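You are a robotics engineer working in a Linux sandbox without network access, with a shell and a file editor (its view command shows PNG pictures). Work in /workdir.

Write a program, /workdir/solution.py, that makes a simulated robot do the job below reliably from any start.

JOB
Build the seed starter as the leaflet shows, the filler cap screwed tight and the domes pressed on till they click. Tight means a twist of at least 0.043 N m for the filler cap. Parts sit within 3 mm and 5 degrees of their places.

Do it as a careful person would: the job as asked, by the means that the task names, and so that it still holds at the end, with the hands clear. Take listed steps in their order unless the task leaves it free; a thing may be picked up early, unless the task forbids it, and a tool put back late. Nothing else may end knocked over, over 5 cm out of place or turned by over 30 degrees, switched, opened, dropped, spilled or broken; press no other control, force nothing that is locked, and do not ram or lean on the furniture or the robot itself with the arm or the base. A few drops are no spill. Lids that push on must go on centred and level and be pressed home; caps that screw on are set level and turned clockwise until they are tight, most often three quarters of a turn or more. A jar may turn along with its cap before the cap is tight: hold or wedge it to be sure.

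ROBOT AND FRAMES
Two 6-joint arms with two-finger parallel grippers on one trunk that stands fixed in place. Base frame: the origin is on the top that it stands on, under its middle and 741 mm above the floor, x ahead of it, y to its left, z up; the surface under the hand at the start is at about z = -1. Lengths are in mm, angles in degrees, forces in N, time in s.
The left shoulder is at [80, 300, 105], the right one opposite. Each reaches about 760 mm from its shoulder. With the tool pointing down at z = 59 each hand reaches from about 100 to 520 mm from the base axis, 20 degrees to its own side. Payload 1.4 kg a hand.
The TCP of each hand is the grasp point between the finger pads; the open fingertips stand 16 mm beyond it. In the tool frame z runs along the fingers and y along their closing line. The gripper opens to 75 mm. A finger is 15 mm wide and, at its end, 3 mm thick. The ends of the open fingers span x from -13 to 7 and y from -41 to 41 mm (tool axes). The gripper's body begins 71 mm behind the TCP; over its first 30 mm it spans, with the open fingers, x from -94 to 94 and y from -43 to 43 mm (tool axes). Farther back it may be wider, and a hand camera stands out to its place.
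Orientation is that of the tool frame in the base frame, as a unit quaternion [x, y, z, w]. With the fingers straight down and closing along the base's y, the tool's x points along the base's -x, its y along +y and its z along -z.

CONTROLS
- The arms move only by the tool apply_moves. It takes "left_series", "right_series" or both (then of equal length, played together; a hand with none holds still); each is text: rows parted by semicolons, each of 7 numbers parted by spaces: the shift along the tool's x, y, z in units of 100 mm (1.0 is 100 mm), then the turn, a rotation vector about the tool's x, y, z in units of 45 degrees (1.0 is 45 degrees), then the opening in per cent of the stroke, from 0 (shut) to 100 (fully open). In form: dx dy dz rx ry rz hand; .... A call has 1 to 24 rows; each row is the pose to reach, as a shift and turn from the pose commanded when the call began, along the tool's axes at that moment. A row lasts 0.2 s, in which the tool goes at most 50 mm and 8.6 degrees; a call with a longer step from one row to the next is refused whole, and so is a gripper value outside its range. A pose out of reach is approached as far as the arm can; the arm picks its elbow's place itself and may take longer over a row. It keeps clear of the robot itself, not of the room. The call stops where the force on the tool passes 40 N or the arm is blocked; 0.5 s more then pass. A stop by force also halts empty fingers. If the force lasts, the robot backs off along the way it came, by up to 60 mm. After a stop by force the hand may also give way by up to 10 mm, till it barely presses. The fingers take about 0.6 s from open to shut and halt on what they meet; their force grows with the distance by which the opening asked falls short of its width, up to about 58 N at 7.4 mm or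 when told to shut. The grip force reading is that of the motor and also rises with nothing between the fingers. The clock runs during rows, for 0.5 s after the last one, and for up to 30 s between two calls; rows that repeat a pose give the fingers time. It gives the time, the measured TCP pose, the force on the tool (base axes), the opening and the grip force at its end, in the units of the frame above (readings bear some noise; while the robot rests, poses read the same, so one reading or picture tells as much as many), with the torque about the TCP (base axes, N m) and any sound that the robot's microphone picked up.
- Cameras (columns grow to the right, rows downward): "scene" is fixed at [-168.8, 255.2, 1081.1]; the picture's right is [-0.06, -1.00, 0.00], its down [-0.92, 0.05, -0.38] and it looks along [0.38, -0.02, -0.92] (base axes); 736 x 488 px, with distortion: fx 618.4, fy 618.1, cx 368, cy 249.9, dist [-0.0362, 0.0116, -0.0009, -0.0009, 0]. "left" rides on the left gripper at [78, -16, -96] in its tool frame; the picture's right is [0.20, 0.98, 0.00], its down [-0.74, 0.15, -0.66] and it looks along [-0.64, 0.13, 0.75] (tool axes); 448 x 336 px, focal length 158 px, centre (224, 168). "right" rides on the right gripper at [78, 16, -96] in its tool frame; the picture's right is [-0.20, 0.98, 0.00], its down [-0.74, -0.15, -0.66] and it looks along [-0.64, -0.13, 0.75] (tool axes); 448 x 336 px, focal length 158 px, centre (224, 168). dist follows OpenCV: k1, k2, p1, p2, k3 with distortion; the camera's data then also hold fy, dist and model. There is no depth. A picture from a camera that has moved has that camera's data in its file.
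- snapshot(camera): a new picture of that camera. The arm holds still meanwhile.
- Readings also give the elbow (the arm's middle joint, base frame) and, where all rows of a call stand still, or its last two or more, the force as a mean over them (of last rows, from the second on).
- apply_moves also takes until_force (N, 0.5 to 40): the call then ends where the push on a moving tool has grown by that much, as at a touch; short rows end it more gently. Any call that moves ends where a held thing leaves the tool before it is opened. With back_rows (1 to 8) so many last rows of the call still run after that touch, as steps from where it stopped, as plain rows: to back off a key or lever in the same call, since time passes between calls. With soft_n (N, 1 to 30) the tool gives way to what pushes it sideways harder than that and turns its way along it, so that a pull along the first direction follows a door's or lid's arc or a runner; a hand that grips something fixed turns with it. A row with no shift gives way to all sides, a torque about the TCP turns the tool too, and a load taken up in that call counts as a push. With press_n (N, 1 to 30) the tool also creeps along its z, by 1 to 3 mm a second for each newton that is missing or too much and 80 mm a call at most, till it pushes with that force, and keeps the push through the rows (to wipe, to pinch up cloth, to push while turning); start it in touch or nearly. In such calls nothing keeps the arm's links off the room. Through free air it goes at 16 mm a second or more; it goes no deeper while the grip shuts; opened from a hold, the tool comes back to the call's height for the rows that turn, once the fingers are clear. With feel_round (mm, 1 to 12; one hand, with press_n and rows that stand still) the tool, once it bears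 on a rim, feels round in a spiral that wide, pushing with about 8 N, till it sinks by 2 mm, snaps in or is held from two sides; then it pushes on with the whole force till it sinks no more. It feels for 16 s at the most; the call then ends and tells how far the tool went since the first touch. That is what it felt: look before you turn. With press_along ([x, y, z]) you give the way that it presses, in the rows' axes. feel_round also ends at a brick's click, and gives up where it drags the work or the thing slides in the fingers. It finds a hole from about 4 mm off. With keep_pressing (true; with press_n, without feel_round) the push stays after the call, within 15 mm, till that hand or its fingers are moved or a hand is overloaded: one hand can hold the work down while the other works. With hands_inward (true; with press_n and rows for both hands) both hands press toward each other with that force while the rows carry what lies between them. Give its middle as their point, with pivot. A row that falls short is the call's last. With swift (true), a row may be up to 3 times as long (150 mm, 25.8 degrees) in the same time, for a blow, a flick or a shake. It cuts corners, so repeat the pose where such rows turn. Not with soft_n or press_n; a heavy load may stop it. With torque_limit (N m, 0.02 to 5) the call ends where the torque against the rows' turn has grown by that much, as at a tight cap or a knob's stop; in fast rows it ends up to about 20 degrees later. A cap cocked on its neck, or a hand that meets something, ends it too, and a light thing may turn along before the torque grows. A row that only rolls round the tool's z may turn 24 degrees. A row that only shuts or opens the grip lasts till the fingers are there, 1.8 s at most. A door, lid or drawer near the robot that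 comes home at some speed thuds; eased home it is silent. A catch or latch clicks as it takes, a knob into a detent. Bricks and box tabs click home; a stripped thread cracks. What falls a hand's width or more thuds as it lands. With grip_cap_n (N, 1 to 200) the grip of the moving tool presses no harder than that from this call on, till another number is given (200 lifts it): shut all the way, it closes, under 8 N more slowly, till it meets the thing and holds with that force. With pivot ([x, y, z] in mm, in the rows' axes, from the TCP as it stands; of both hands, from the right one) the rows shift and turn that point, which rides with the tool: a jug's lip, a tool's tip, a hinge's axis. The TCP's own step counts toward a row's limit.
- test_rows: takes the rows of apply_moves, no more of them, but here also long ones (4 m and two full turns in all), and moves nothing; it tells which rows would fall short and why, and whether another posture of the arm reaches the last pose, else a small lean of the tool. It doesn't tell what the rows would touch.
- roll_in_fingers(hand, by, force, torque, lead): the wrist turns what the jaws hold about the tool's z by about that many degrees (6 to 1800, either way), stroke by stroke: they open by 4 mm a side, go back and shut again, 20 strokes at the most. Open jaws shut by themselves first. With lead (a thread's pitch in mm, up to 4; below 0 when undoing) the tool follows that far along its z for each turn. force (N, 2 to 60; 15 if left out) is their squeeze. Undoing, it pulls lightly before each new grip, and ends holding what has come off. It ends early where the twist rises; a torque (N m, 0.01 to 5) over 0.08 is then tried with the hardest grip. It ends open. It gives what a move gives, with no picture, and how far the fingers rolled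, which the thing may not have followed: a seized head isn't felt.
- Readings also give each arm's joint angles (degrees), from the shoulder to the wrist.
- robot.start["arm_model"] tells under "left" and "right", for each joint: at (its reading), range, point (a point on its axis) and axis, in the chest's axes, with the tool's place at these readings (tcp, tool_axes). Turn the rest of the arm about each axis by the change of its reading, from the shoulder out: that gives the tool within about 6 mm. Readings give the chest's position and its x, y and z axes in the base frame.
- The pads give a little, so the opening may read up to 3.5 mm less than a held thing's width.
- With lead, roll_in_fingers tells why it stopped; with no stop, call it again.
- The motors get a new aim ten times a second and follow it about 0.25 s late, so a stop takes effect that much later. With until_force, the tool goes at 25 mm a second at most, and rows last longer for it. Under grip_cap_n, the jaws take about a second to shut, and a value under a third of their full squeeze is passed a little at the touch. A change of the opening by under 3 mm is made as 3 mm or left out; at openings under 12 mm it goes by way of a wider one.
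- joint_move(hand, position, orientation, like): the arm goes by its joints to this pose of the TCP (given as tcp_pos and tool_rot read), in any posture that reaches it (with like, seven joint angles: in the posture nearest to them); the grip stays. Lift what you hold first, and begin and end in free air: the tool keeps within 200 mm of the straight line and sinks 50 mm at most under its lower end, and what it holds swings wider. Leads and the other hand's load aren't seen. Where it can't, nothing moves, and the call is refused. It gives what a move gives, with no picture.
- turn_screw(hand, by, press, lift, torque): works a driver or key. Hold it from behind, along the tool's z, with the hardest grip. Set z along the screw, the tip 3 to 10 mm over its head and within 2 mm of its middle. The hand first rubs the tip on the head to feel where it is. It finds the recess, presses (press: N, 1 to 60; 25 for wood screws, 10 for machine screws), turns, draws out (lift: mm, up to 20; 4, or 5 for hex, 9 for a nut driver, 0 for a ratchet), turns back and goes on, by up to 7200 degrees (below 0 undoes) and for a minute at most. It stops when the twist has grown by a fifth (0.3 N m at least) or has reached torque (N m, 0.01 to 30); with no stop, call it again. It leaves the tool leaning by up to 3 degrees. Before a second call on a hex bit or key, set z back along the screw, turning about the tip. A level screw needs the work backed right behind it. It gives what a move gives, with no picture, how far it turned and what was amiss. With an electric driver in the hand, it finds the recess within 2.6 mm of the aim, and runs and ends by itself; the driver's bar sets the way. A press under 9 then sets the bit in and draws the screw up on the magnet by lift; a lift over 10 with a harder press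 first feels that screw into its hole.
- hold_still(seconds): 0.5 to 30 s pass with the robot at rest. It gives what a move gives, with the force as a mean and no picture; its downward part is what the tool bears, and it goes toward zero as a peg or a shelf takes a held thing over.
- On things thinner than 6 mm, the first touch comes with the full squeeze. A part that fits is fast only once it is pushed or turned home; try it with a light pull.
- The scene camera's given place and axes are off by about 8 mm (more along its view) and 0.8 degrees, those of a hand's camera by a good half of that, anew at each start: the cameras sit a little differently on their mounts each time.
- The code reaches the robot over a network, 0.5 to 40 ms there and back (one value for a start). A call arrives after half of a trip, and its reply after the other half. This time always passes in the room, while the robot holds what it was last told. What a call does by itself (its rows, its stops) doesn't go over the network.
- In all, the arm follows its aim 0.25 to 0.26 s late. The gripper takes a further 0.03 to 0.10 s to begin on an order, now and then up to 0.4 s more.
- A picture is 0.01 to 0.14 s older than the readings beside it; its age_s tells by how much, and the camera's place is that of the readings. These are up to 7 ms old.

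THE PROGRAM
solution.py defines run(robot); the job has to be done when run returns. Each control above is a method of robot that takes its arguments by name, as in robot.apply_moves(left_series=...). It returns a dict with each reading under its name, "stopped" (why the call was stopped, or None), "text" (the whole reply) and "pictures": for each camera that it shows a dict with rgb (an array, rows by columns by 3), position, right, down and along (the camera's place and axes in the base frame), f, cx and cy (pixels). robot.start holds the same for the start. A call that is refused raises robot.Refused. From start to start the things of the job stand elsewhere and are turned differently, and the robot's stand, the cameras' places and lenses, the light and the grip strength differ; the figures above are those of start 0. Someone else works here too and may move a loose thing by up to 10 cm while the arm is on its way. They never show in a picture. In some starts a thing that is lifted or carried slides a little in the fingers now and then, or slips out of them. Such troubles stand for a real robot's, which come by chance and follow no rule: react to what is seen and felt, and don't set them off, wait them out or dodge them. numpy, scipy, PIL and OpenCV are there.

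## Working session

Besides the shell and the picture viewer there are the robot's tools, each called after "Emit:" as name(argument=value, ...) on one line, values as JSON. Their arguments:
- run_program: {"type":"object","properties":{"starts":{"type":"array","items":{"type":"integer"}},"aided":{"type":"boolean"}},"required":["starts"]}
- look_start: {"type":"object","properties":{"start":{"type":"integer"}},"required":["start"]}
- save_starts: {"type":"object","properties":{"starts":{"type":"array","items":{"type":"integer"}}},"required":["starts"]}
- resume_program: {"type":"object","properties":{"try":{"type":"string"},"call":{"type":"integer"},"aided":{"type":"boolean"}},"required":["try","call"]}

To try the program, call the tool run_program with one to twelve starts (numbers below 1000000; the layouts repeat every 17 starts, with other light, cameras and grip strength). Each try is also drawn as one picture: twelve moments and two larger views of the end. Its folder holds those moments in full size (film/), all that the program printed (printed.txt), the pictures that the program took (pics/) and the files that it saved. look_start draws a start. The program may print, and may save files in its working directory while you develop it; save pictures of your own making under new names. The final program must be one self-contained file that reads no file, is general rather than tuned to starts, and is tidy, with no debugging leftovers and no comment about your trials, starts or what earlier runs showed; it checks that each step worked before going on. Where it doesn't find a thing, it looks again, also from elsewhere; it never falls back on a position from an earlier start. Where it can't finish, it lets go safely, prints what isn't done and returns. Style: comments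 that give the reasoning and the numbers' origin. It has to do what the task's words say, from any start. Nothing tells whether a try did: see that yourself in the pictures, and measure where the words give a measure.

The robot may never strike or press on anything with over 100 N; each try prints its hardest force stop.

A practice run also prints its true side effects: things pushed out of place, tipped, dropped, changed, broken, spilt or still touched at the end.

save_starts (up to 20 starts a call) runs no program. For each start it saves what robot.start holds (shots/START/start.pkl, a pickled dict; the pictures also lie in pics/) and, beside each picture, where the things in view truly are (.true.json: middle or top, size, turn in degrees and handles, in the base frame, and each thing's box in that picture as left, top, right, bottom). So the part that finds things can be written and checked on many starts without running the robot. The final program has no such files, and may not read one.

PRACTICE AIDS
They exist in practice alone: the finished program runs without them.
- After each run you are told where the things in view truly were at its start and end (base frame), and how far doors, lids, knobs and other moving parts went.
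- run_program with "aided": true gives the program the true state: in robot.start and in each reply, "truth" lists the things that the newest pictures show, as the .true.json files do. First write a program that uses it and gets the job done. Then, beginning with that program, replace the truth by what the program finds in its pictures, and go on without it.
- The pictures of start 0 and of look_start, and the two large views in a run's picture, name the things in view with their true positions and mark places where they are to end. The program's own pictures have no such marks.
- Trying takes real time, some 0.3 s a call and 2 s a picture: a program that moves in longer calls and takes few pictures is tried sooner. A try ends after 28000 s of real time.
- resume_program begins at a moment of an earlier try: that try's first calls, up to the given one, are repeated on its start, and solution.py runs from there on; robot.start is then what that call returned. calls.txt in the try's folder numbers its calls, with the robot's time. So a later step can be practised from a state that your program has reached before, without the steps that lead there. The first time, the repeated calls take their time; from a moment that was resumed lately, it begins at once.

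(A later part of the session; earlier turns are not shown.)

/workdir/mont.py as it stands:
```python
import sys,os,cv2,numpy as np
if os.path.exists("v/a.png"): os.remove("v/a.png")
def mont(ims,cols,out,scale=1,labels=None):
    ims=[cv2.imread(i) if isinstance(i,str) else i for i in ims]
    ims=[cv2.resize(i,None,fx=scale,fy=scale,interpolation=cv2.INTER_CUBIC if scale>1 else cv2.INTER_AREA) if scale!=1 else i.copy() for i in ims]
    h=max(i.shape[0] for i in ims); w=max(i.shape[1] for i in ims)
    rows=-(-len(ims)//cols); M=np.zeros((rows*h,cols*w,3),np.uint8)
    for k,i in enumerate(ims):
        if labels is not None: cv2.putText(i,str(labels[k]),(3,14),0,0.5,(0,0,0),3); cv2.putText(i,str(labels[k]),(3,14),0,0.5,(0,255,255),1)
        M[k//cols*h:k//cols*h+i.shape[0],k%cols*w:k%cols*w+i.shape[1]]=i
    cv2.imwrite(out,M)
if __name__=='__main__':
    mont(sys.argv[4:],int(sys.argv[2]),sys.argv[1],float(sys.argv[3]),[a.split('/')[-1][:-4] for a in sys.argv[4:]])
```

```bash
cd /workdir && sed -n 330,640p src/d_see.py; cat src/z_dev.py; cat mk.sh n.sh
```

```text
        if not part.in_hand:
            per_joint = -about(tool[:3, 3], stand[:3, :3]) @ self.arm.jacobian(self.joints())
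            H[:, JOINT_ERRORS] = np.tile(per_joint, 5) * self.error_terms(self.arm.q, self.arm.aim - self.arm.q).ravel()
            H[:, STAND] = -about(carry(stand, self.arm.points[0]))
        T = tool if part.in_hand else pose()
        for link in part.chain()[::-1]:
            H[:, link.slot] = about(carry(T, link.place[:3, 3]), T[:3, :3])
            H[:3, SCALE] += isinstance(link.parent, Part) * T[:3, :3] @ link.place[:3, 3] / self.scale
            T = T @ link.place
        return H

    def sensitivity(self, points, slope, owner, layout):
        """How many pixels each edge point moves across its edge with each number of the estimate, and
        with each part seeming stretched along its axes, as bevels, glare and blur make it seem."""
        J, stretch = np.zeros((len(points), len(self.doubt))), np.zeros((len(points), len(layout), 3))
        for k, (part, T) in enumerate([*layout.items(), (HAND, self.tool())]):
            rows = owner == k
            if not rows.any():
                continue
            arms = points[rows] - T[:3, 3]
            J[rows] = np.c_[slope[rows], np.cross(arms, slope[rows])] @ self.leverage(part)
            if part != HAND:
                J[rows, SCALE] += (slope[rows] * arms).sum(1) / self.scale
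                outward = 2 * (arms @ T[:3, :3] / self.scale - part.box.mean(0)) / (part.box[1] - part.box[0])
                stretch[rows, k] = slope[rows] @ T[:3, :3] * outward * SHAPE_DOUBT
        return J, stretch.reshape(len(points), -1)

    def believe(self, part, T):
        """Change the estimate, as little as it takes, so that the part shows where T shows now."""
        seen = inv(self.view.camera) @ T
        for _ in range(3):
            H = self.leverage(part)
            miss = offset(self.view.camera @ seen, self.where(part))
            self.shift(self.doubt @ H.T @ np.linalg.solve(H @ self.doubt @ H.T + spread(0.1, 0.05), miss))
            self.aim_view()

    # ---- learning from a picture

    def snap(self):
        """Take a picture; what may have changed since the last one becomes less certain."""
        picture = self.arm.robot.snapshot(camera="left")["pictures"]["left"]
        self.view = View(picture)
        keep = 0.9 * np.exp(-np.abs(self.arm.q - self.last_q).max() / 15)
        self.last_q = self.arm.q.copy()
        self.errors[FADING] *= keep
        self.doubt[FADING] *= keep
        self.doubt[:, FADING] *= keep
        self.doubt[FADING, FADING] += np.diag(self.fading * (1 - keep ** 2))
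        self.doubt[CAMERA, CAMERA] += spread(0.03, 0.01)
        for part in self.parts.values():
            self.loosen(part, spread((0.08, 0.03, 0.15), (0.03, 0.1, 0.05), -part.place[:3, 3]) if part.parent == HAND
                        else spread((0.15, 0.15, 0.02), (0.01, 0.01, 0.05)))
        self.aim_view()

    def match_colours(self, layout):
        """Rate how much of each part's area has its colour; returns the pixels' colours and owners."""
        view = self.view
        pixels = np.argwhere(~view.hidden[1::3, 1::3])[:, ::-1] * 3 + 1
        depth = self.hits(view.rays(pixels), layout)
        owner = np.where(np.isfinite(depth.min(0)), depth.argmin(0), -1)
        for k, part in enumerate(layout):
            area = pixels[owner == k]
            part.colour_match = view.likeness(part.palette)[view.index(area)].mean() if len(area) else 0.0
        return view.colours[view.index(pixels)], owner

    def absorb(self, widths=(2.0, 1.0), trust_colours=True, hand_only=False):
        """Fit the estimate to the picture's edges, looking for them in ever narrower bands."""
        view, layout, n = self.view, self.layout(), len(self.doubt)
        units = np.sqrt(np.diag(self.doubt))
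        prior = block_diag(np.linalg.inv(self.doubt / np.outer(units, units)), np.eye(3 * len(layout)))
        self.match_colours(layout)
        for width in widths:
            layout = self.layout()
            edges, owner = self.expected_edges(layout)
            pixels, normal, slope, weight = view.across(edges)
            offsets, strengths = view.steps(pixels, normal, int(2 * width + 2.5))
            J, stretch = self.sensitivity(edges[:, 0], slope, owner, layout)
            J = np.c_[J * units, stretch]
            shown = np.bincount(owner, weight, len(layout) + 1)
            # A part that is not where it was must not drag the rest along.
            usable = np.array([p.colour_match > 0.25 or p is self.board or not trust_colours for p in layout] + [True])
            usable[:-1] &= [p.in_hand or not hand_only for p in layout]
            d = np.zeros(len(prior))
            for narrowing in (1, 1, 0.85, 0.7, 0.7):
                found, merit = nearest_step(offsets, strengths, J @ d, width * narrowing)
                match = np.bincount(owner, merit * weight, len(shown)) / (shown + 1e-6)
                # Errors along one part's edges go together, so many points tell little more than a few dozen.
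                trust = usable * np.clip((match - 0.25) / 0.25, 0, 1) / (0.25 * width ** 2 * (1 + shown / 40))
                weighted = J.T * (merit * weight * trust[owner])
                information = prior + weighted @ J
                d = np.linalg.solve(information, weighted @ found - prior[:, :n] @ (self.moved / units))
            self.shift(d[:n] * units)
            self.aim_view()
        self.doubt = np.linalg.inv(information)[:n, :n] * np.outer(units, units)
        self.doubt = (self.doubt + self.doubt.T) / 2
        self.moved[:] = 0
        merit = nearest_step(offsets, strengths, J @ d, 1.0)[1]
        match = np.bincount(owner, merit * weight, len(shown)) / (shown + 1e-6)
        for part in self.parts.values():
            part.shown = 0.0
        for k, part in enumerate(layout):
            part.shown, part.edge_match = shown[k], match[k]
        self.learn_colours(trust_colours)
        return (match[:-1] @ shown[:-1]) / (shown[:-1].sum() + 1e-6)

    def learn_colours(self, trust_colours):
        layout = self.layout()
        colours, owner = self.match_colours(layout)
        for palette in {part.palette for part in layout}:
            mine = [(k, p) for k, p in enumerate(layout) if p.palette is palette]
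            sure = [k for k, p in mine if p.shown > 12 and p.edge_match > 0.6
                    and (p.colour_match > 0.35 or not trust_colours or not palette.own.any())]
            palette.own += palette.count(colours[np.isin(owner, sure)])
            if sure:
                palette.other += palette.count(colours[~np.isin(owner, [k for k, _ in mine])])

    # ---- searching a picture

    def best_fit(self, edges, owner, likeness, origin, doubt, tries, blurs):
        """The shift and turn about origin, within the doubt, that lays edge points best on the picture's
        edges, with their owners' colours inside. Random draws are bred on ever sharper maps.
        Returns a score of up to about 1.5, and that shift and turn."""
        view = self.view
        _, normal, _, weight = view.across(edges)
        direction = np.round(np.arctan2(normal[:, 1], normal[:, 0]) * 8 / np.pi).astype(int) % 8
        rim = norm(edges[:, 2]) > 0
        values, vectors = np.linalg.eigh(doubt)
        root = vectors * np.sqrt(np.maximum(values, 0))
        maps = {b: np.array([cv2.GaussianBlur(m, (0, 0), b) for m in likeness]) for b in set(blurs)}

        def score(draws, blur):
            d = draws @ root.T
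            turns = Rotation.from_rotvec(d[:, 3:]).as_matrix().transpose(0, 2, 1)
            at = view.project((edges[:, 0] - origin) @ turns + (origin + d[:, None, :3]))[0]
            inside, outside = (maps[blur][(owner, *view.index(at + s * (1 + blur) * normal))] for s in (-1, 1))
            fit = view.edge_maps()[(int(blur > 1), direction, *view.index(at))] * min(1, 2 / blur)
            fit = fit + np.where(rim, inside - 0.7 * outside, 0.25 * (inside + outside))
            counted = weight * ~view.hidden[view.index(at)]
            return (fit * counted).sum(1) / (0.8 * counted.sum(1) + 0.2 * weight.sum() + 3) - 0.002 * (draws ** 2).sum(1)

        draws = self.random.normal(size=(tries, 6))
        draws[0] = 0
        for k, blur in enumerate(blurs):
            scores = np.concatenate([score(some, blur) for some in np.array_split(draws, len(draws) // 200 + 1)])
            best = draws[np.argsort(-scores)[:12]]
            a, b, c = best[self.random.integers(len(best), size=(3, 108))]
            draws = np.vstack([best, a + 0.8 * (b - c) * self.random.random((108, 1))
                               + self.random.normal(size=(108, 6)) * self.random.random((108, 1)) * 0.3 * 0.8 ** k])
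        return scores.max(), root @ best[0]

    def search(self, group, T, doubt, tries, blurs, maps=None):
        """The pose near T, within the doubt (world axes), at which the first part of the group,
        and the others with it, best fit the picture. Returns the score and the pose."""
        view, layout = self.view, self.layout()
        back = inv(self.where(group[0]))
        layout.update({part: T @ back @ self.where(part) for part in group})
        edges = [self.outline(part, layout[part]) for part in group]
        owner = np.repeat(np.arange(len(group)), [len(e) for e in edges])
        edges = np.concatenate(edges)
        pixels, depth = view.project(edges[:, 0])
        keep = np.flatnonzero((depth > 15) & (np.abs(pixels - view.centre) < view.centre + 20).all(1))
        keep = keep[::len(keep) // (250 * min(len(group), 4)) + 1]
        keep = keep[self.unhidden(edges[keep, 0], layout)]
        if len(keep) < 8:
            return 0.0, T
        likeness = [(maps or {}).get(part.palette, view.likeness(part.palette)) for part in group]
        score, d = self.best_fit(edges[keep], owner[keep], likeness, T[:3, 3], doubt, tries, blurs)
        return score, nudged(T, d)

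    def close_in(self, group, T, doubt, maps=None):
        """Search from coarse to fine, with as many stages as the doubt calls for."""
        reach = min(100, norm(group[0].box[1] - group[0].box[0]) / 2)
        blur = np.sqrt(np.trace(doubt[:3, :3]) + reach ** 2 * np.trace(doubt[3:, 3:]))
        score = 0
        for wide, tries, blurs in ((15, 1500, (12, 12, 8, 8, 5, 3, 2)), (4, 300, (5, 3, 3, 2, 2, 1, 1)),
                                   (1.5, 150, (3, 2, 2, 1, 1, 1))):
            if blur > wide:
                score, T = self.search(group, T, doubt, tries, np.minimum(blurs, 1 + reach // 8), maps)
                doubt, blur = doubt * (wide / blur) ** 2, wide
        return score, T

    def find_fingers(self):
        """Place the camera roughly on its mount, by where the dark fingers show."""
        view, tool = self.view, self.tool()
        view.hidden = np.zeros_like(view.hidden)
        dark = 1 / (1 + (view.image[..., 0] / 70) ** 4)
        edges = self.finger_edges()
        d = self.best_fit(edges, np.zeros(len(edges), int), [dark], tool[:3, 3], spread(5, 0.5), 1500,
                          (4, 3, 2, 2, 2, 1, 1, 1, 1))[1]
        self.errors[CAMERA] = offset(inv(nudged(tool, d)) @ view.camera, MOUNT)
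        self.aim_view()

    def family(self, part):
        """The part and all that it carries."""
        return sorted((p for p in self.parts.values() if part in p.chain() and (p is part or not p.lost)),
                      key=lambda p: len(p.chain()))

    def realign(self, part, jump, proof=0.06):
        """Line a part up with the picture, coarse to fine. Beyond its usual doubt, it may have
        jumped (a covariance in its carrier's axes), if that raises the score by at least proof."""
        group = [p for p in self.layout() if part in p.chain() and p is not self.board]
        start = self.where(group[0])
        H = self.leverage(group[0])
        usual = 2 * H @ self.doubt @ H.T
        doubt = usual + H[:, part.slot] @ jump @ H[:, part.slot].T
        score, T = self.close_in(group, start, doubt)
        if part is not self.board and (part.in_hand or score > self.search(group, start, doubt, 1, (1,))[0] + proof): note('realign', part.name, float(self.search(group, start, doubt, 1, (1,))[0]), float(score), d6(offset(T, start)))  # dev
        if score > 0.45 and score > self.search(group, start, doubt, 1, (1,))[0] + proof:
            d = offset(T, start)
            if d @ np.linalg.solve(usual + spread(0.3, 0.3), d) > 12:
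                self.loosen(part, jump)
            self.believe(group[0], T)

    def look(self, *watched, first=False, hand_only=False):
        """Take a picture and bring the estimate up to date, allowing that the watched parts
        have been pushed and that the held one has slid. Returns the share of edges that fit."""
        self.snap()
        if first:
            self.find_fingers()
        if not hand_only:
            self.realign(self.board, NUDGE)
        for part in self.layout():
            if part.parent == HAND:
                # Its weight or a push slides it up or down, or swings it about the line between the pads.
                slide = spread((0, 0, 4), 0, axes=self.tool()[:3, :3].T)
                self.realign(part, slide + spread((0.7, 0.2, 0.2), (0.3, 3, 0.5), -part.place[:3, 3]), 0.3)
            elif part in watched and not hand_only:
                self.realign(part, NUDGE if part.parent is self.board else spread(1.5, 2))
        return self.absorb((3, 2, 1.4, 1), trust_colours=False) if first else self.absorb(hand_only=hand_only)

    # ---- finding a part that is not where it was

    def floor(self, point, layout):
        """The height of the surface under a point, and the part that it belongs to. The table counts as the board's."""
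        depth = self.hits(-Z[None], layout, point)[:, 0]
        if np.isinf(depth.min()):
            return self.board.box[0, 2] * self.scale, self.board
        return point[2] - depth.min(), list(layout)[depth.argmin()]

    def resting(self, part, point, R):
        """The pose of a part that is turned by R and rests on a level surface, with its middle over the point."""
        middle = R @ part.box.mean(0)
        return pose(point - self.scale * np.r_[middle[:2], (part.points @ R[2]).min(initial=0)], R)

    def stray_patches(self, part, layout):
        """Strike the known parts from the map of a part's colour; returns the rays to the best patches that are left."""
        view = self.view
        grid = np.moveaxis(np.mgrid[1:view.size[1]:3, 1:view.size[0]:3], 0, -1)[..., ::-1]
        rays = view.rays(grid.reshape(-1, 2))
        depth = self.hits(rays, layout)
        owner = np.where(np.isfinite(depth.min(0)), depth.argmin(0), len(layout)).reshape(grid.shape[:2])
        owner = cv2.resize(owner.astype(np.uint8), tuple(view.size), interpolation=cv2.INTER_NEAREST)
        stray = np.full(owner.shape, 0.3, np.float32) if part.palette.polished else view.likeness(part.palette).copy()
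        for k, known in enumerate(layout):
            if part.palette.polished:
                stray[owner == k] = 1 - view.likeness(known.palette)[owner == k]
            elif known.palette is part.palette:
                stray[cv2.dilate(np.uint8(owner == k), np.ones((5, 5), np.uint8)) > 0] = 0
        # Only patches on or beside the board count.
        eye = view.camera[:3, 3]
        ground = carry(inv(layout[self.board]), eye + rays * eye[2] / np.maximum(-rays[:, 2:], 1e-3))
        near = (self.board.solids[0].distance(ground / self.scale) < 120).reshape(grid.shape[:2])
        patches = gaussian_filter((stray * ~view.hidden)[1::3, 1::3] * near, 1 + norm(part.box[1] - part.box[0]) / 60)
        found = []
        while len(found) < 4 and patches.max() > 0.2:
            pixel = grid.reshape(-1, 2)[patches.argmax()]
            found.append(view.rays(pixel[None])[0])
            patches[norm(grid - pixel) < 25] = 0
        return stray, found

    def seek(self, part, likely=()):
        """Search the whole picture for a part: at the likely places (Sightings), and resting in
        any way wherever its colour shows. Returns the best Sighting, or None."""
        group, eye = self.family(part), self.view.camera[:3, 3]
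        layout = self.standing(group)
        stray, rays = self.stray_patches(part, layout)
        size = norm(part.box[1] - part.box[0])
        guesses = [(parent, self.where(parent) @ place, spread((4, 4, 0), (0, 0, 4)) if flat else spread(4, 4), flat)
                   for parent, place, flat in likely]
        for ray in rays:
            behind = eye + ray * min(self.hits(ray[None], layout).min(), 1000)
            for R in [rz(yaw_of(self.where(part)))] + FALLEN.get(part.kind, []):
                half = carry(self.resting(part, np.zeros(3), R), part.box.mean(0) * self.scale)[2]
                # It rests on what lies behind it in the picture, else on the board or the table.
                for level in (behind[2], 0, self.board.box[0, 2] * self.scale):
                    middle = eye + ray * (level + half - eye[2]) / ray[2]
                    height, parent = self.floor(middle, layout)
                    if abs(height - level) < 2:
                        T = self.resting(part, np.r_[middle[:2], height], R)
                        twist = 100 if tilt_of(R) % 180 > 1 else SYMMETRY[part.kind] and (15 if size > 210 else 50)
                        guesses.append((parent, T, spread((size / 5, size / 5, 0), (0, 0, twist), middle - T[:3, 3]), True))
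                        break
        best, sighting = 0.6, None
        for parent, T, doubt, flat in guesses:
            score, T = self.close_in(group, T, doubt, {part.palette: stray})
            note('  guess', parent.name, int(tilt_of(T)), T[:3, 3], int(yaw_of(T)), float(score)) if score > 0.5 else 0  # dev
            score += 0.05 * (tilt_of(T) < 20) + 0.02 * flat  # the likelier ways to lie win a tie
            if score > best:
                best, sighting = score, Sighting(parent, inv(self.where(parent)) @ T, flat)
        return sighting


# ---- development only
import pickle, time, traceback, zlib
np.set_printoptions(precision=1, suppress=True, linewidth=200)
LOG = []
NOTES = []
def note(*a):
    NOTES.append(f"[{len(LOG)}] " + " ".join(f"{x:.2f}" if isinstance(x, float) else str(x) for x in a))
def say(*a):
    note(*a); print(NOTES[-1])
def d6(d): return np.r_[d[:3], np.degrees(d[3:])]
class Recorder:
    def __init__(s, r):
        s.r = r; s.start = r.start; s.Refused = r.Refused
    def __getattr__(s, name):
        def call(**kw):
            o = getattr(s.r, name)(**kw)
            LOG.append(dict(name=name, kw=kw, o=o))
            extra = {k: v for k, v in o.items() if not k.startswith(('left_', 'right_', 'chest', 'left joints', 'right joints')) and k not in ('text', 'truth', 'pictures', 'clock', 'taken') and v is not None}
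            if extra and name != 'test_rows': note('EXTRA', name, extra)
            return o
        return call
_look, _put, _loosen = World.look, World.put, World.loosen
FOCUS, EVENTS, INSIDE, KNOWN = [None], [], [0], {}
def _dev_put(w, part, parent, place, doubt):
    if not INSIDE[0] and LOG: EVENTS.append(('put', part.name, getattr(parent, 'name', parent), place.copy(), doubt))
    _put(w, part, parent, place, doubt)
def _dev_loosen(w, part, doubt):
    if not INSIDE[0] and LOG: EVENTS.append(('loosen', part.name, doubt))
    _loosen(w, part, doubt)
World.put, World.loosen = _dev_put, _dev_loosen
def _dev_look(w, *a, **k):
    aim = w.arm.aim.copy(); lost = [n for n, p in w.parts.items() if p.lost]
    INSIDE[0] = 1; m = _look(w, *a, **k); INSIDE[0] = 0
    LOG[-1].update(events=EVENTS[:], watched=[p.name for p in a], kw=k, focus=FOCUS[0], lost=lost); EVENTS.clear()
    lay = w.layout(); e, o = w.expected_edges(lay); parts = list(lay)
    n = sum(x['name'] == 'snapshot' for x in LOG)
    LOG[-1].update(aim=aim, px=w.view.project(e[:, 0])[0].astype('f4'), camera=w.view.camera, scale=w.scale, tool=w.tool(), hidden=np.packbits(w.view.hidden),
                   state=np.array([0 if not p.seen else 2 if p.in_hand else 1 for p in parts] + [3])[o].astype('u1'), poses={p.name: T for p, T in lay.items()})
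    bad = [f'{p.name}:{p.shown:.0f}/{p.edge_match:.2f}/{p.colour_match:.2f}' for p in parts[1:] if p.shown >= 20 and (not p.seen or p.in_hand)]
    tr = LOG[-1]['o'].get('truth'); more = []
    if tr:
        tr = tr['things'] if isinstance(tr, dict) else tr
        def true(p):
            c = carry(lay[p], p.box.mean(0) * w.scale) - w.errors[38] * Z
            if p.kind == 'deck': c[2] -= 3.9
            key = {'lamp': 'head'}.get(p.kind, p.kind)
            t = min((t for t in tr if t['name'].endswith(key) and 'centre' in t), key=lambda t: norm(t['centre'] - c), default=None)
            return t and (c - t['centre'], t)
        KNOWN.update({t['name']: t for t in tr if t['name'].endswith('tank')}); tr = tr + list(KNOWN.values())
        ref = true(w.parts['tank']); p = w.parts.get(FOCUS[0])
        if p in lay and true(p):
            e, t = true(p); more = ['| err', e - (ref[0] if ref else 0), 'true', *[int(v) for v in t['centre']], 'tilt', t['tilt'], 'yaw', int(t['yaw'])]
    note(f'look#{n}', float(m), *bad, *more)
    return m
World.look = _dev_look
_settle = Mover.settle
def _dev_settle(m, goal, point=(0, 0, 0), *a, **k):
    n = len(LOG); f = lambda: d6(offset(goal @ pose(point), m.world.tool() @ pose(point))); d0 = f()
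    ok = _settle(m, goal, point, *a, **k)
    note('settle', ok, len(LOG) - n, d0, '->', f())
    return ok
Mover.settle = _dev_settle
STATES = {}
def _state(b):
    w, a = b.world, b.arm
    return pickle.dumps(dict(
        arm={k: v for k, v in vars(a).items() if k != 'robot'},
        world={k: v for k, v in vars(w).items() if k not in ('arm', 'board', 'parts', 'view')},
        job={k: v for k, v in vars(b).items() if k not in ('arm', 'world')},
        parts={n: ({k: v for k, v in vars(p).items() if k not in ('palette', 'solids', 'parent', 'box', 'points')}, getattr(p.parent, 'name', p.parent), {k: v for k, v in vars(p.palette).items() if k in ('own', 'other')}) for n, p in w.parts.items()}))
def _restore(b, blob):
    s = pickle.loads(blob); w = b.world
    vars(b.arm).update(s['arm']); vars(w).update(s['world']); vars(b).update(s['job'])
    for n, (v, parent, pal) in s['parts'].items():
        p = w.parts[n]; vars(p).update(v); p.parent = w.parts.get(parent, parent); vars(p.palette).update(pal)
if 'Builder' in globals():
    _survey, _fit = Builder.survey, Builder.fit
    def _dev_survey(b):
        if RESUME: _restore(b, zlib.decompress(SAVED[1][RESUME[1]][1])); b.skip = True
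        else: _survey(b)
    def _dev_fit(b, name, *a):
        if RESUME and name == RESUME[1]: b.skip = False
        if getattr(b, 'skip', False) or (ONLY and not any(o in name for o in ONLY)): return
        if name not in STATES: STATES[name] = (BASE + len(LOG), zlib.compress(_state(b)))
        FOCUS[0] = name; note('=====', name, 'call', BASE + len(LOG))
        return _fit(b, name, *a)
    Builder.survey, Builder.fit = _dev_survey, _dev_fit
_run = run
def run(robot):
    global SAVED, BASE
    t = time.time(); r = Recorder(robot); BASE = 0
    if RESUME:
        SAVED = pickle.load(open(f'/workdir/runs/{RESUME[0]}/state.pkl', 'rb')); r.start = SAVED[0]; BASE = SAVED[1][RESUME[1]][0]
    try: _run(r)
    except Exception: say(' | '.join(l.strip().replace('File "solution.py", ', '') for l in traceback.format_exc().split('\n') if l[:4] != '    ' and '_dev' not in l)[-500:])
    finally:
        print(len(LOG), 'calls', sum(x['name'] == 'snapshot' for x in LOG), 'pics', round(time.time() - t), 's', 'cpu', round(time.process_time()))
        if type(robot).__name__ != 'Offline':
            pickle.dump((r.start, LOG), open('log.pkl', 'wb')); open('notes.txt', 'w').write('\n'.join(NOTES) + '\n')
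            pickle.dump((r.start, STATES), open('state.pkl', 'wb'))
#!/bin/bash
# [RESUME="('run','step')"] [ONLY="['deck']"] mk.sh [extra files] : dev build
cd /workdir; (for f in src/[a-y]_*.py "$@" src/z_dev.py; do cat $f; echo; echo; done; echo "RESUME = ${RESUME:-None}"; echo "ONLY = ${ONLY:-None}") > solution.py; python -m py_compile solution.py
#!/bin/bash
# n.sh RUN step [grep -v pattern]
awk -v s="===== $2" 'index($0,"=====")&&!index($0,s){p=0} index($0,s){p=1} p' runs/$1/notes.txt | grep -Ev "${3:-zzzz}" | sed -E 's/ +/ /g; s/\[ /[/g; s/ \]/]/g; s/\. / /g; s/\.\]/]/g' | cut -c1-190
```

```bash
cd /workdir && ./n.sh 022_start29 deck 'guess' | head -50; echo; ./n.sh 022_start27 deck 'guess' | head -90
```

```text
[40] ===== deck call 40
[40] grip 41.05 [-32.9 -4.1 131.7 53.5 90.6 -29.3]
[42] look#16 0.81 | err [-0.6 -1.3 0.5] true 210 424 21 tilt 0 yaw -87
[42] at deck 520.75 0.86 0.82
[44] look#17 0.81 | err [-0.6 -1.4 0.5] true 210 424 21 tilt 0 yaw -87
[44] at deck 536.86 0.84 0.83
[44] settle True 0 [0.4 0.5 1.2 0.2 -0.1 -0] -> [0.4 0.5 1.2 0.2 -0.1 -0]
[45] settle True 0 [-0.1 -0.3 -0.7 0.1 -0.2 -0.1] -> [-0.1 -0.3 -0.7 0.1 -0.2 -0.1]
[48] realign deck 0.86 1.25 [0.7 0.3 1.7 0 -0.3 0.1]
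[48] look#18 0.79 deck:536/0.78/0.85 | err [0 -1.4 0] true 210 424 44 tilt 0 yaw -87
[48] in hand [0.1 -1.3 0 -0.3 -0.2 -0.1] 20.90
[49] EXTRA apply_moves {'stopped': 'stopped in row 14 (left hand): the held thing left the tool; the commanded pose is now the measured one', 'stopped in row 14 (left hand)': 'the held thing
[49] deck: it has slipped from the fingers
[52] ===== deck call 52
[54] look#19 0.61 tank:452/0.41/0.58
[54] sighted board [23.1 -62.4 -0] 0 0 True
[56] look#20 0.71
[56] sighted board [-7 -60.5 -0] 0 0 True
[58] look#21 0.63 tank:425/0.40/0.60
[58] sighted board [-25.8 -62.4 -0] 0 0 True
[60] look#22 0.82
[62] look#23 0.77
[64] look#24 0.60 tank:199/0.25/0.49
[64] sighted tank [1.6 10 67.9] 4 -2 False
[66] look#25 0.72
[66] sighted board [39 -86.3 0] 0 0 True
[68] look#26 0.73
[68] sighted board [-21.8 -64.2 -0] 0 0 True
[70] look#27 0.61 tank:468/0.44/0.60
[70] sighted board [28.6 -62.8 -0] 0 0 True
[72] look#28 0.73 tank:97/0.18/0.46
[72] sighted board [-7 -67.3 0] 0 0 True
[75] look#29 0.86
[78] look#30 0.61 tank:468/0.43/0.61
[78] sighted tank [-8.7 -64.1 -0] 0 0 True
[80] look#31 0.63 tank:416/0.43/0.61
[80] sighted board [27.1 -62.5 -0] 0 0 True
[82] look#32 0.71
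[84] look#33 0.73 tank:371/0.44/0.49 cap:45/0.52/0.33
[84] sighted board [-12.6 -63.4 0] 0 0 True
[86] look#34 0.62 tank:443/0.42/0.62
[86] sighted board [-36.3 -62.4 0] 0 0 True
[88] look#35 0.83 cap:21/0.32/0.14
[90] look#36 0.82
[92] look#37 0.81 cap:34/0.35/0.21
[94] look#38 0.81
[96] look#39 0.79
[96] sighted board [-9.3 -67.7 -0] 0 0 True
[98] look#40 0.65 tank:417/0.44/0.60
[98] sighted board [-24.8 -62.4 0] 0 0 True

[44] ===== deck call 44
[44] grip 34.64 [13.6 -13.4 139.2 55.4 89.7 27.9]
[46] look#16 0.86 | err [-0 1.5 -0.5] true 198 333 16 tilt 0 yaw -90
[46] at deck 438.09 0.89 0.84
[48] look#17 0.88 | err [-0.1 1.4 -0.5] true 198 333 16 tilt 0 yaw -90
[48] at deck 453.95 0.89 0.83
[48] settle True 0 [-0.1 -0.4 0.1 0.1 -0.2 -0.2] -> [-0.1 -0.4 0.1 0.1 -0.2 -0.2]
[49] settle True 0 [-0.5 -0.4 -0.6 -0 0.1 -0.2] -> [-0.5 -0.4 -0.6 -0 0.1 -0.2]
[52] realign deck 1.25 1.27 [-0.2 -0.1 0.2 -0 -0 -0]
[52] look#18 0.87 deck:455/0.89/0.82 | err [-0.5 1.7 0.2] true 199 333 40 tilt 0 yaw -90
[52] in hand [-0.2 0.7 0.5 0.1 0.1 0.2] 23.00
[54] realign deck 1.10 1.11 [-0.5 -0.3 0.6 -0.1 0.6 -0]
[54] look#19 0.87 deck:454/0.85/0.81 | err [-0.4 0.8 0.7] true 334 333 107 tilt 0 yaw -90
[54] at tank 275.47 0.85 0.67
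[56] realign deck 1.12 1.13 [-0.4 -0.2 0.6 -0.2 0.3 -0.1]
[56] look#20 0.88 deck:454/0.87/0.82 | err [-0.6 0.4 0] true 333 332 90 tilt 0 yaw -90
[58] settle True 2 [-0.3 0.8 -4 0.2 -0 -0.3] -> [-0.8 0.6 -7.2 0.2 0.7 -0.1]
[59] realign deck 1.11 1.12 [-0.2 -0.1 0.1 0.1 0.2 0]
[59] look#21 0.89 deck:454/0.87/0.82 | err [-0.2 0.5 0.2] true 333 332 93 tilt 1 yaw -90
[61] settle True 2 [-0.8 0.7 -7.2 0.2 0.8 -0.1] -> [-0.4 0 -5.8 0.1 0.4 -0.2]
[63] realign deck 0.99 1.07 [-0.8 -0.7 1.9 0.1 0.4 -0.1]
[63] look#22 0.87 deck:454/0.82/0.84 | err [-0.1 0.4 0.5] true 332 333 83 tilt 2 yaw -90
[63] probe -2.45 [0 -1 2.3]
[66] realign deck 1.11 1.13 [-0.2 0 0.5 0.2 -0 0.2]
[66] realign tank 0.88 0.96 [-0.7 -0.7 -0 -0 0.1 0.1]
[66] look#23 0.89 deck:455/0.87/0.82 | err [-0.2 0.4 0.5] true 333 331 93 tilt 0 yaw -90
[67] settle True 1 [-0.7 1.9 -7.5 0.2 0.2 0.1] -> [-0.9 0.2 -8.5 -0.2 0.5 -0.2]
[68] realign deck 1.10 1.11 [-0.2 -0.3 0.9 -0.1 -0.3 0.1]
[68] look#24 0.87 deck:455/0.86/0.83 | err [-0.4 -0.2 0.6] true 333 333 94 tilt 1 yaw -90
[68] settle True 0 [-0.5 0.3 -8.5 -0.3 0.5 -0.2] -> [-0.5 0.3 -8.5 -0.3 0.5 -0.2]
[70] realign deck 1.05 1.08 [-0.3 -0.3 0.9 -0 -0.5 0.1]
[70] look#25 0.88 deck:457/0.85/0.83 | err [-0.4 -0.5 0.5] true 332 334 84 tilt 2 yaw -90
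[70] probe -1.44 [-4.7 -1.6 -0.6]
[73] realign deck 1.09 1.10 [-0 -0.4 0.7 0.1 0.2 -0.1]
[73] look#26 0.87 deck:456/0.86/0.82 | err [-0.7 -0.5 0.4] true 333 333 93 tilt 0 yaw -90
[81] settle False 8 [0.6 0.9 -7.4 0 0.2 0.1] -> [-1 0.9 -7.9 0.2 0.1 -0.1]
[82] realign deck 1.12 1.14 [-0 -0 0.3 0.1 -0.4 0.1]
[82] look#27 0.88 deck:457/0.86/0.83 | err [-0.8 -0.5 -0.1] true 335 333 94 tilt 0 yaw -90
[84] settle True 2 [-1.3 1.1 -7.9 0.1 0.3 -0.1] -> [-1.5 0.1 -9 -0.1 0.5 -0.1]
[86] realign deck 1.12 1.13 [0.3 -0.1 0.2 0.3 -0.7 -0.1]
[86] look#28 0.88 deck:456/0.88/0.83 | err [-0.3 -0.8 0.4] true 334 334 87 tilt 1 yaw -90
[86] probe 1.37 [-5.9 0.4 2.1]
[89] realign deck 1.10 1.11 [-0.1 -0.1 0.2 0.3 -0.6 0.1]
[89] look#29 0.88 deck:456/0.87/0.82 | err [-1 -0.5 0.6] true 334 333 93 tilt 0 yaw -90
[96] settle True 7 [-1.5 0.6 -7.6 -0 0.2 0.1] -> [-1.4 0 -7.6 -0.1 0.7 -0]
[97] realign deck 1.09 1.10 [-0.1 0 -0.1 0.2 -0.6 0]
[97] look#30 0.88 deck:456/0.88/0.81 | err [-0.5 -1.1 0.5] true 333 334 93 tilt 1 yaw -90
[97] settle True 0 [-1.3 0.2 -7.5 -0.2 0.8 -0.1] -> [-1.3 0.2 -7.5 -0.2 0.8 -0.1]
[99] realign deck 1.05 1.08 [0 -0.1 0.2 0.1 -1.5 0]
[99] look#31 0.87 deck:456/0.83/0.83 | err [-0.5 -1.3 -0.3] true 332 334 85 tilt 2 yaw -91
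[99] probe -1.34 [0.2 -1.2 1.1]
[102] realign deck 1.08 1.09 [0.1 0 0 0.3 -0.3 -0.1]
[102] look#32 0.86 deck:456/0.88/0.82 | err [-1.1 -1.2 -0.3] true 333 334 94 tilt 0 yaw -90
[110] settle True 8 [0.2 1.2 -7.6 -0.1 0.2 0.2] -> [-1.2 0 -9 -0.2 0.4 -0.2]
[111] realign deck 1.10 1.11 [-0.2 -0 0.2 0.2 -0.4 0.1]
[111] look#33 0.88 deck:457/0.88/0.82 | err [-1 -0.7 0.2] true 334 335 95 tilt 0 yaw -90
[112] settle True 1 [-1 -0.4 -9.2 -0.2 0.3 -0.1] -> [-0.9 0.2 -9.1 -0.2 0.3 -0.1]
[114] realign deck 0.98 1.07 [-0.1 -0.3 1.2 0.3 -0.7 -0.1]
[114] look#34 0.87 deck:457/0.81/0.82 | err [-1.3 -0.3 -0.6] true 333 333 85 tilt 2 yaw -90
[114] probe -1.64 [-3.3 -1.2 -0.1]
[117] realign deck 1.06 1.11 [0.3 0.1 0.8 0.6 -0.4 -0.2]
[117] look#35 0.88 deck:457/0.87/0.82 | err [-1 -0.2 0.3] true 334 333 94 tilt 1 yaw -90
[117] settle True 0 [-0.7 0.1 -8.3 -0 0.5 -0] -> [-0.7 0.1 -8.3 -0 0.5 -0]
[118] realign deck 1.08 1.12 [0.1 -0 0.6 0.1 -0.2 -0.1]
[118] look#36 0.88 deck:457/0.87/0.82 | err [-0.9 -0.3 0.4] true 334 333 94 tilt 1 yaw -90
[118] settle True 0 [-0.8 0.2 -8.3 -0.1 0.7 -0] -> [-0.8 0.2 -8.3 -0.1 0.7 -0]
[120] realign deck 1.05 1.08 [-0.6 -0.3 1.2 0 0.3 0.1]
[120] look#37 0.88 deck:458/0.84/0.83 | err [-0.2 -0.9 -0.2] true 332 334 84 tilt 2 yaw -91
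[120] probe -2.26 [-2.3 0.1 1.8]
[123] realign deck 1.12 1.15 [-0.3 -0 0.6 0.1 0.2 0.1]
[123] look#38 0.89 deck:458/0.88/0.82 | err [-0.6 -0.9 0.4] true 336 333 93 tilt 0 yaw -91
[124] settle True 1 [-1.5 1.8 -7.3 0 0.4 0.6] -> [-0.9 -0 -8.2 -0.7 0.5 -0.1]
[125] realign deck 1.12 1.13 [-0.3 -0.2 0.3 0.2 0.5 0.2]
[125] look#39 0.89 deck:459/0.88/0.82 | err [-0.5 -0.9 0.3] true 335 335 94 tilt 1 yaw -90
[129] settle True 4 [-0.7 -0.4 -8.3 -0.7 0.6 -0.2] -> [-0.7 0 -7.1 -0 0.3 -0]
[131] realign deck 1.13 1.13 [-0.1 -0.3 0.3 0.3 -0.6 0.1]
[131] look#40 0.89 deck:461/0.88/0.82 | err [-0.6 -0.8 -0.3] true 335 334 87 tilt 1 yaw -90
[131] probe 0.66 [-4.5 0.1 0]
[134] realign deck 1.04 1.06 [-0.1 -0.2 0.5 0.1 -0.5 0.1]
[134] look#41 0.87 deck:460/0.86/0.82 | err [-0.4 -0.8 -0.1] true 331 334 94 tilt 0 yaw -90
[138] settle True 4 [0 -0.1 -7.9 0.1 0.4 0.1] -> [-1.5 0.2 -9.1 0.1 1.4 0.1]
[139] realign deck 1.10 1.10 [-0 -0.1 0.2 0.2 -0.8 0.1]
[139] look#42 0.87 deck:460/0.88/0.82 | err [-1.1 -1.1 0.2] true 333 334 95 tilt 1 yaw -90
[141] settle True 2 [-1.7 0.2 -9.1 0 1.5 0.1] -> [-0.7 0.3 -8.1 0 1 0.1]
[143] realign deck 1.09 1.12 [0.1 0.1 0.2 0.2 -0.5 0.2]
[143] look#43 0.89 deck:461/0.85/0.83 | err [-0.2 -1.1 -0.4] true 331 334 85 tilt 1 yaw -90
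[143] probe -1.39 [-0.4 -0.5 2.2]
[144] deck: the deck does not go in
[145] ===== deck call 145
[147] realign deck 1.08 1.09 [0.2 -0 0.5 0 -0.9 0]
```

```bash
cd /workdir && ./n.sh 022_start27 deck 'guess|realign' | sed -n '70,400p' | grep -E 'probe|=====|deck:  *the|lowered|pushed|deck [TF]|true .* tilt' | grep -B1 -E 'probe|lowered|pushed|deck [TF]' | grep -v '^--' | cut -c1-150; python ov.py 022_start27 22 25 28 -z 2 -k 2
```

```text
[156] probe -1.61 [-1.1 -2.1 2.1]
[163] look#50 0.89 deck:461/0.88/0.82 | err [-0.7 -1.4 -0.4] true 336 335 86 tilt 1 yaw -90
[163] probe -0.39 [-6.6 0.5 1.1]
[175] look#53 0.88 deck:462/0.88/0.82 | err [-0.8 -0.7 0.1] true 334 334 86 tilt 1 yaw -90
[175] probe 0.10 [-4.9 1.5 1.3]
[188] look#56 0.88 deck:462/0.85/0.82 | err [-0.7 -2.1 -0.3] true 333 336 86 tilt 1 yaw -90
[188] probe -0.33 [-2.6 1 3.4]
[199] look#59 0.84 deck:462/0.81/0.82 | err [-0.8 -2.3 -1] true 334 336 86 tilt 1 yaw -90
[199] probe -1.02 [-3.6 0.1 0.8]
[208] look#62 0.86 deck:463/0.80/0.82 | err [-0.6 -1.5 -0.2] true 333 334 84 tilt 0 yaw -90
[208] probe -2.19 [-2.8 -0.9 3.9]
[215] look#65 0.87 deck:465/0.88/0.82 | err [-0.3 -2.1 -0.6] true 335 336 86 tilt 0 yaw -90
[215] probe -0.59 [-4.5 -0.2 1.3]
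[221] look#68 0.90 deck:465/0.90/0.82 | err [-0.3 -2.1 -0.4] true 330 337 85 tilt 1 yaw -90
[221] probe -1.46 [-1.3 -0.4 4.3]
[240] look#72 0.87 deck:465/0.89/0.81 | err [-1.1 -0.5 -0.5] true 335 334 86 tilt 0 yaw -90
[240] probe -0.53 [-4.7 -0.5 6.1]
[258] look#75 0.83 deck:466/0.83/0.81 | err [-0.4 -1.5 -1.7] true 335 335 86 tilt 0 yaw -90
[258] probe -1.79 [-3.9 -0.8 1.1]
[270] look#78 0.87 deck:464/0.90/0.81 | err [-0.8 -0.9 -1] true 335 336 86 tilt 1 yaw -91
[270] probe -1.05 [-1.1 0.9 3]
[283] look#81 0.89 deck:458/0.91/0.82 | err [-0.9 -1.4 -1.1] true 332 337 84 tilt 2 yaw -90
[283] probe -3.19 [-4.8 1.9 -1.4]
[284] lowered 4.71 [-5.2 0.6 3.6]
[285] pushed 3.11 [2.2 0 9.1]
[305] look#85 0.87 deck:469/0.88/0.81 | err [-0.1 -1.6 -1.3] true 330 337 86 tilt 0 yaw -90
[305] probe -1.38 [-1.2 -0.4 1.6]
[318] look#88 0.89 deck:469/0.89/0.82 | err [1.6 1.1 0.1] true 331 333 84 tilt 1 yaw -90
[318] probe -1.97 [-3.2 -0.2 -2]
[328] look#91 0.89 deck:470/0.90/0.81 | err [1.4 -0 -0.2] true 332 334 84 tilt 1 yaw -91
[328] probe -2.27 [-1.8 -0.1 2.9]
[336] look#94 0.90 deck:391/0.90/0.81 | err [0.4 -0.5 -0.1] true 332 333 82 tilt 2 yaw -90
[336] probe -4.16 [-5.2 -0.6 -2.1]
[337] lowered 1.88 [-4.3 -1.6 0.7]
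[338] pushed -1.12 [0.1 0.8 7.3]
[342] look#95 0.89 | err [0.5 -0.2 -0.3] true 332 333 79 tilt 0 yaw -90
[342] deck True 0.91 0.82 [0.7 -0.1 -0] 0
```

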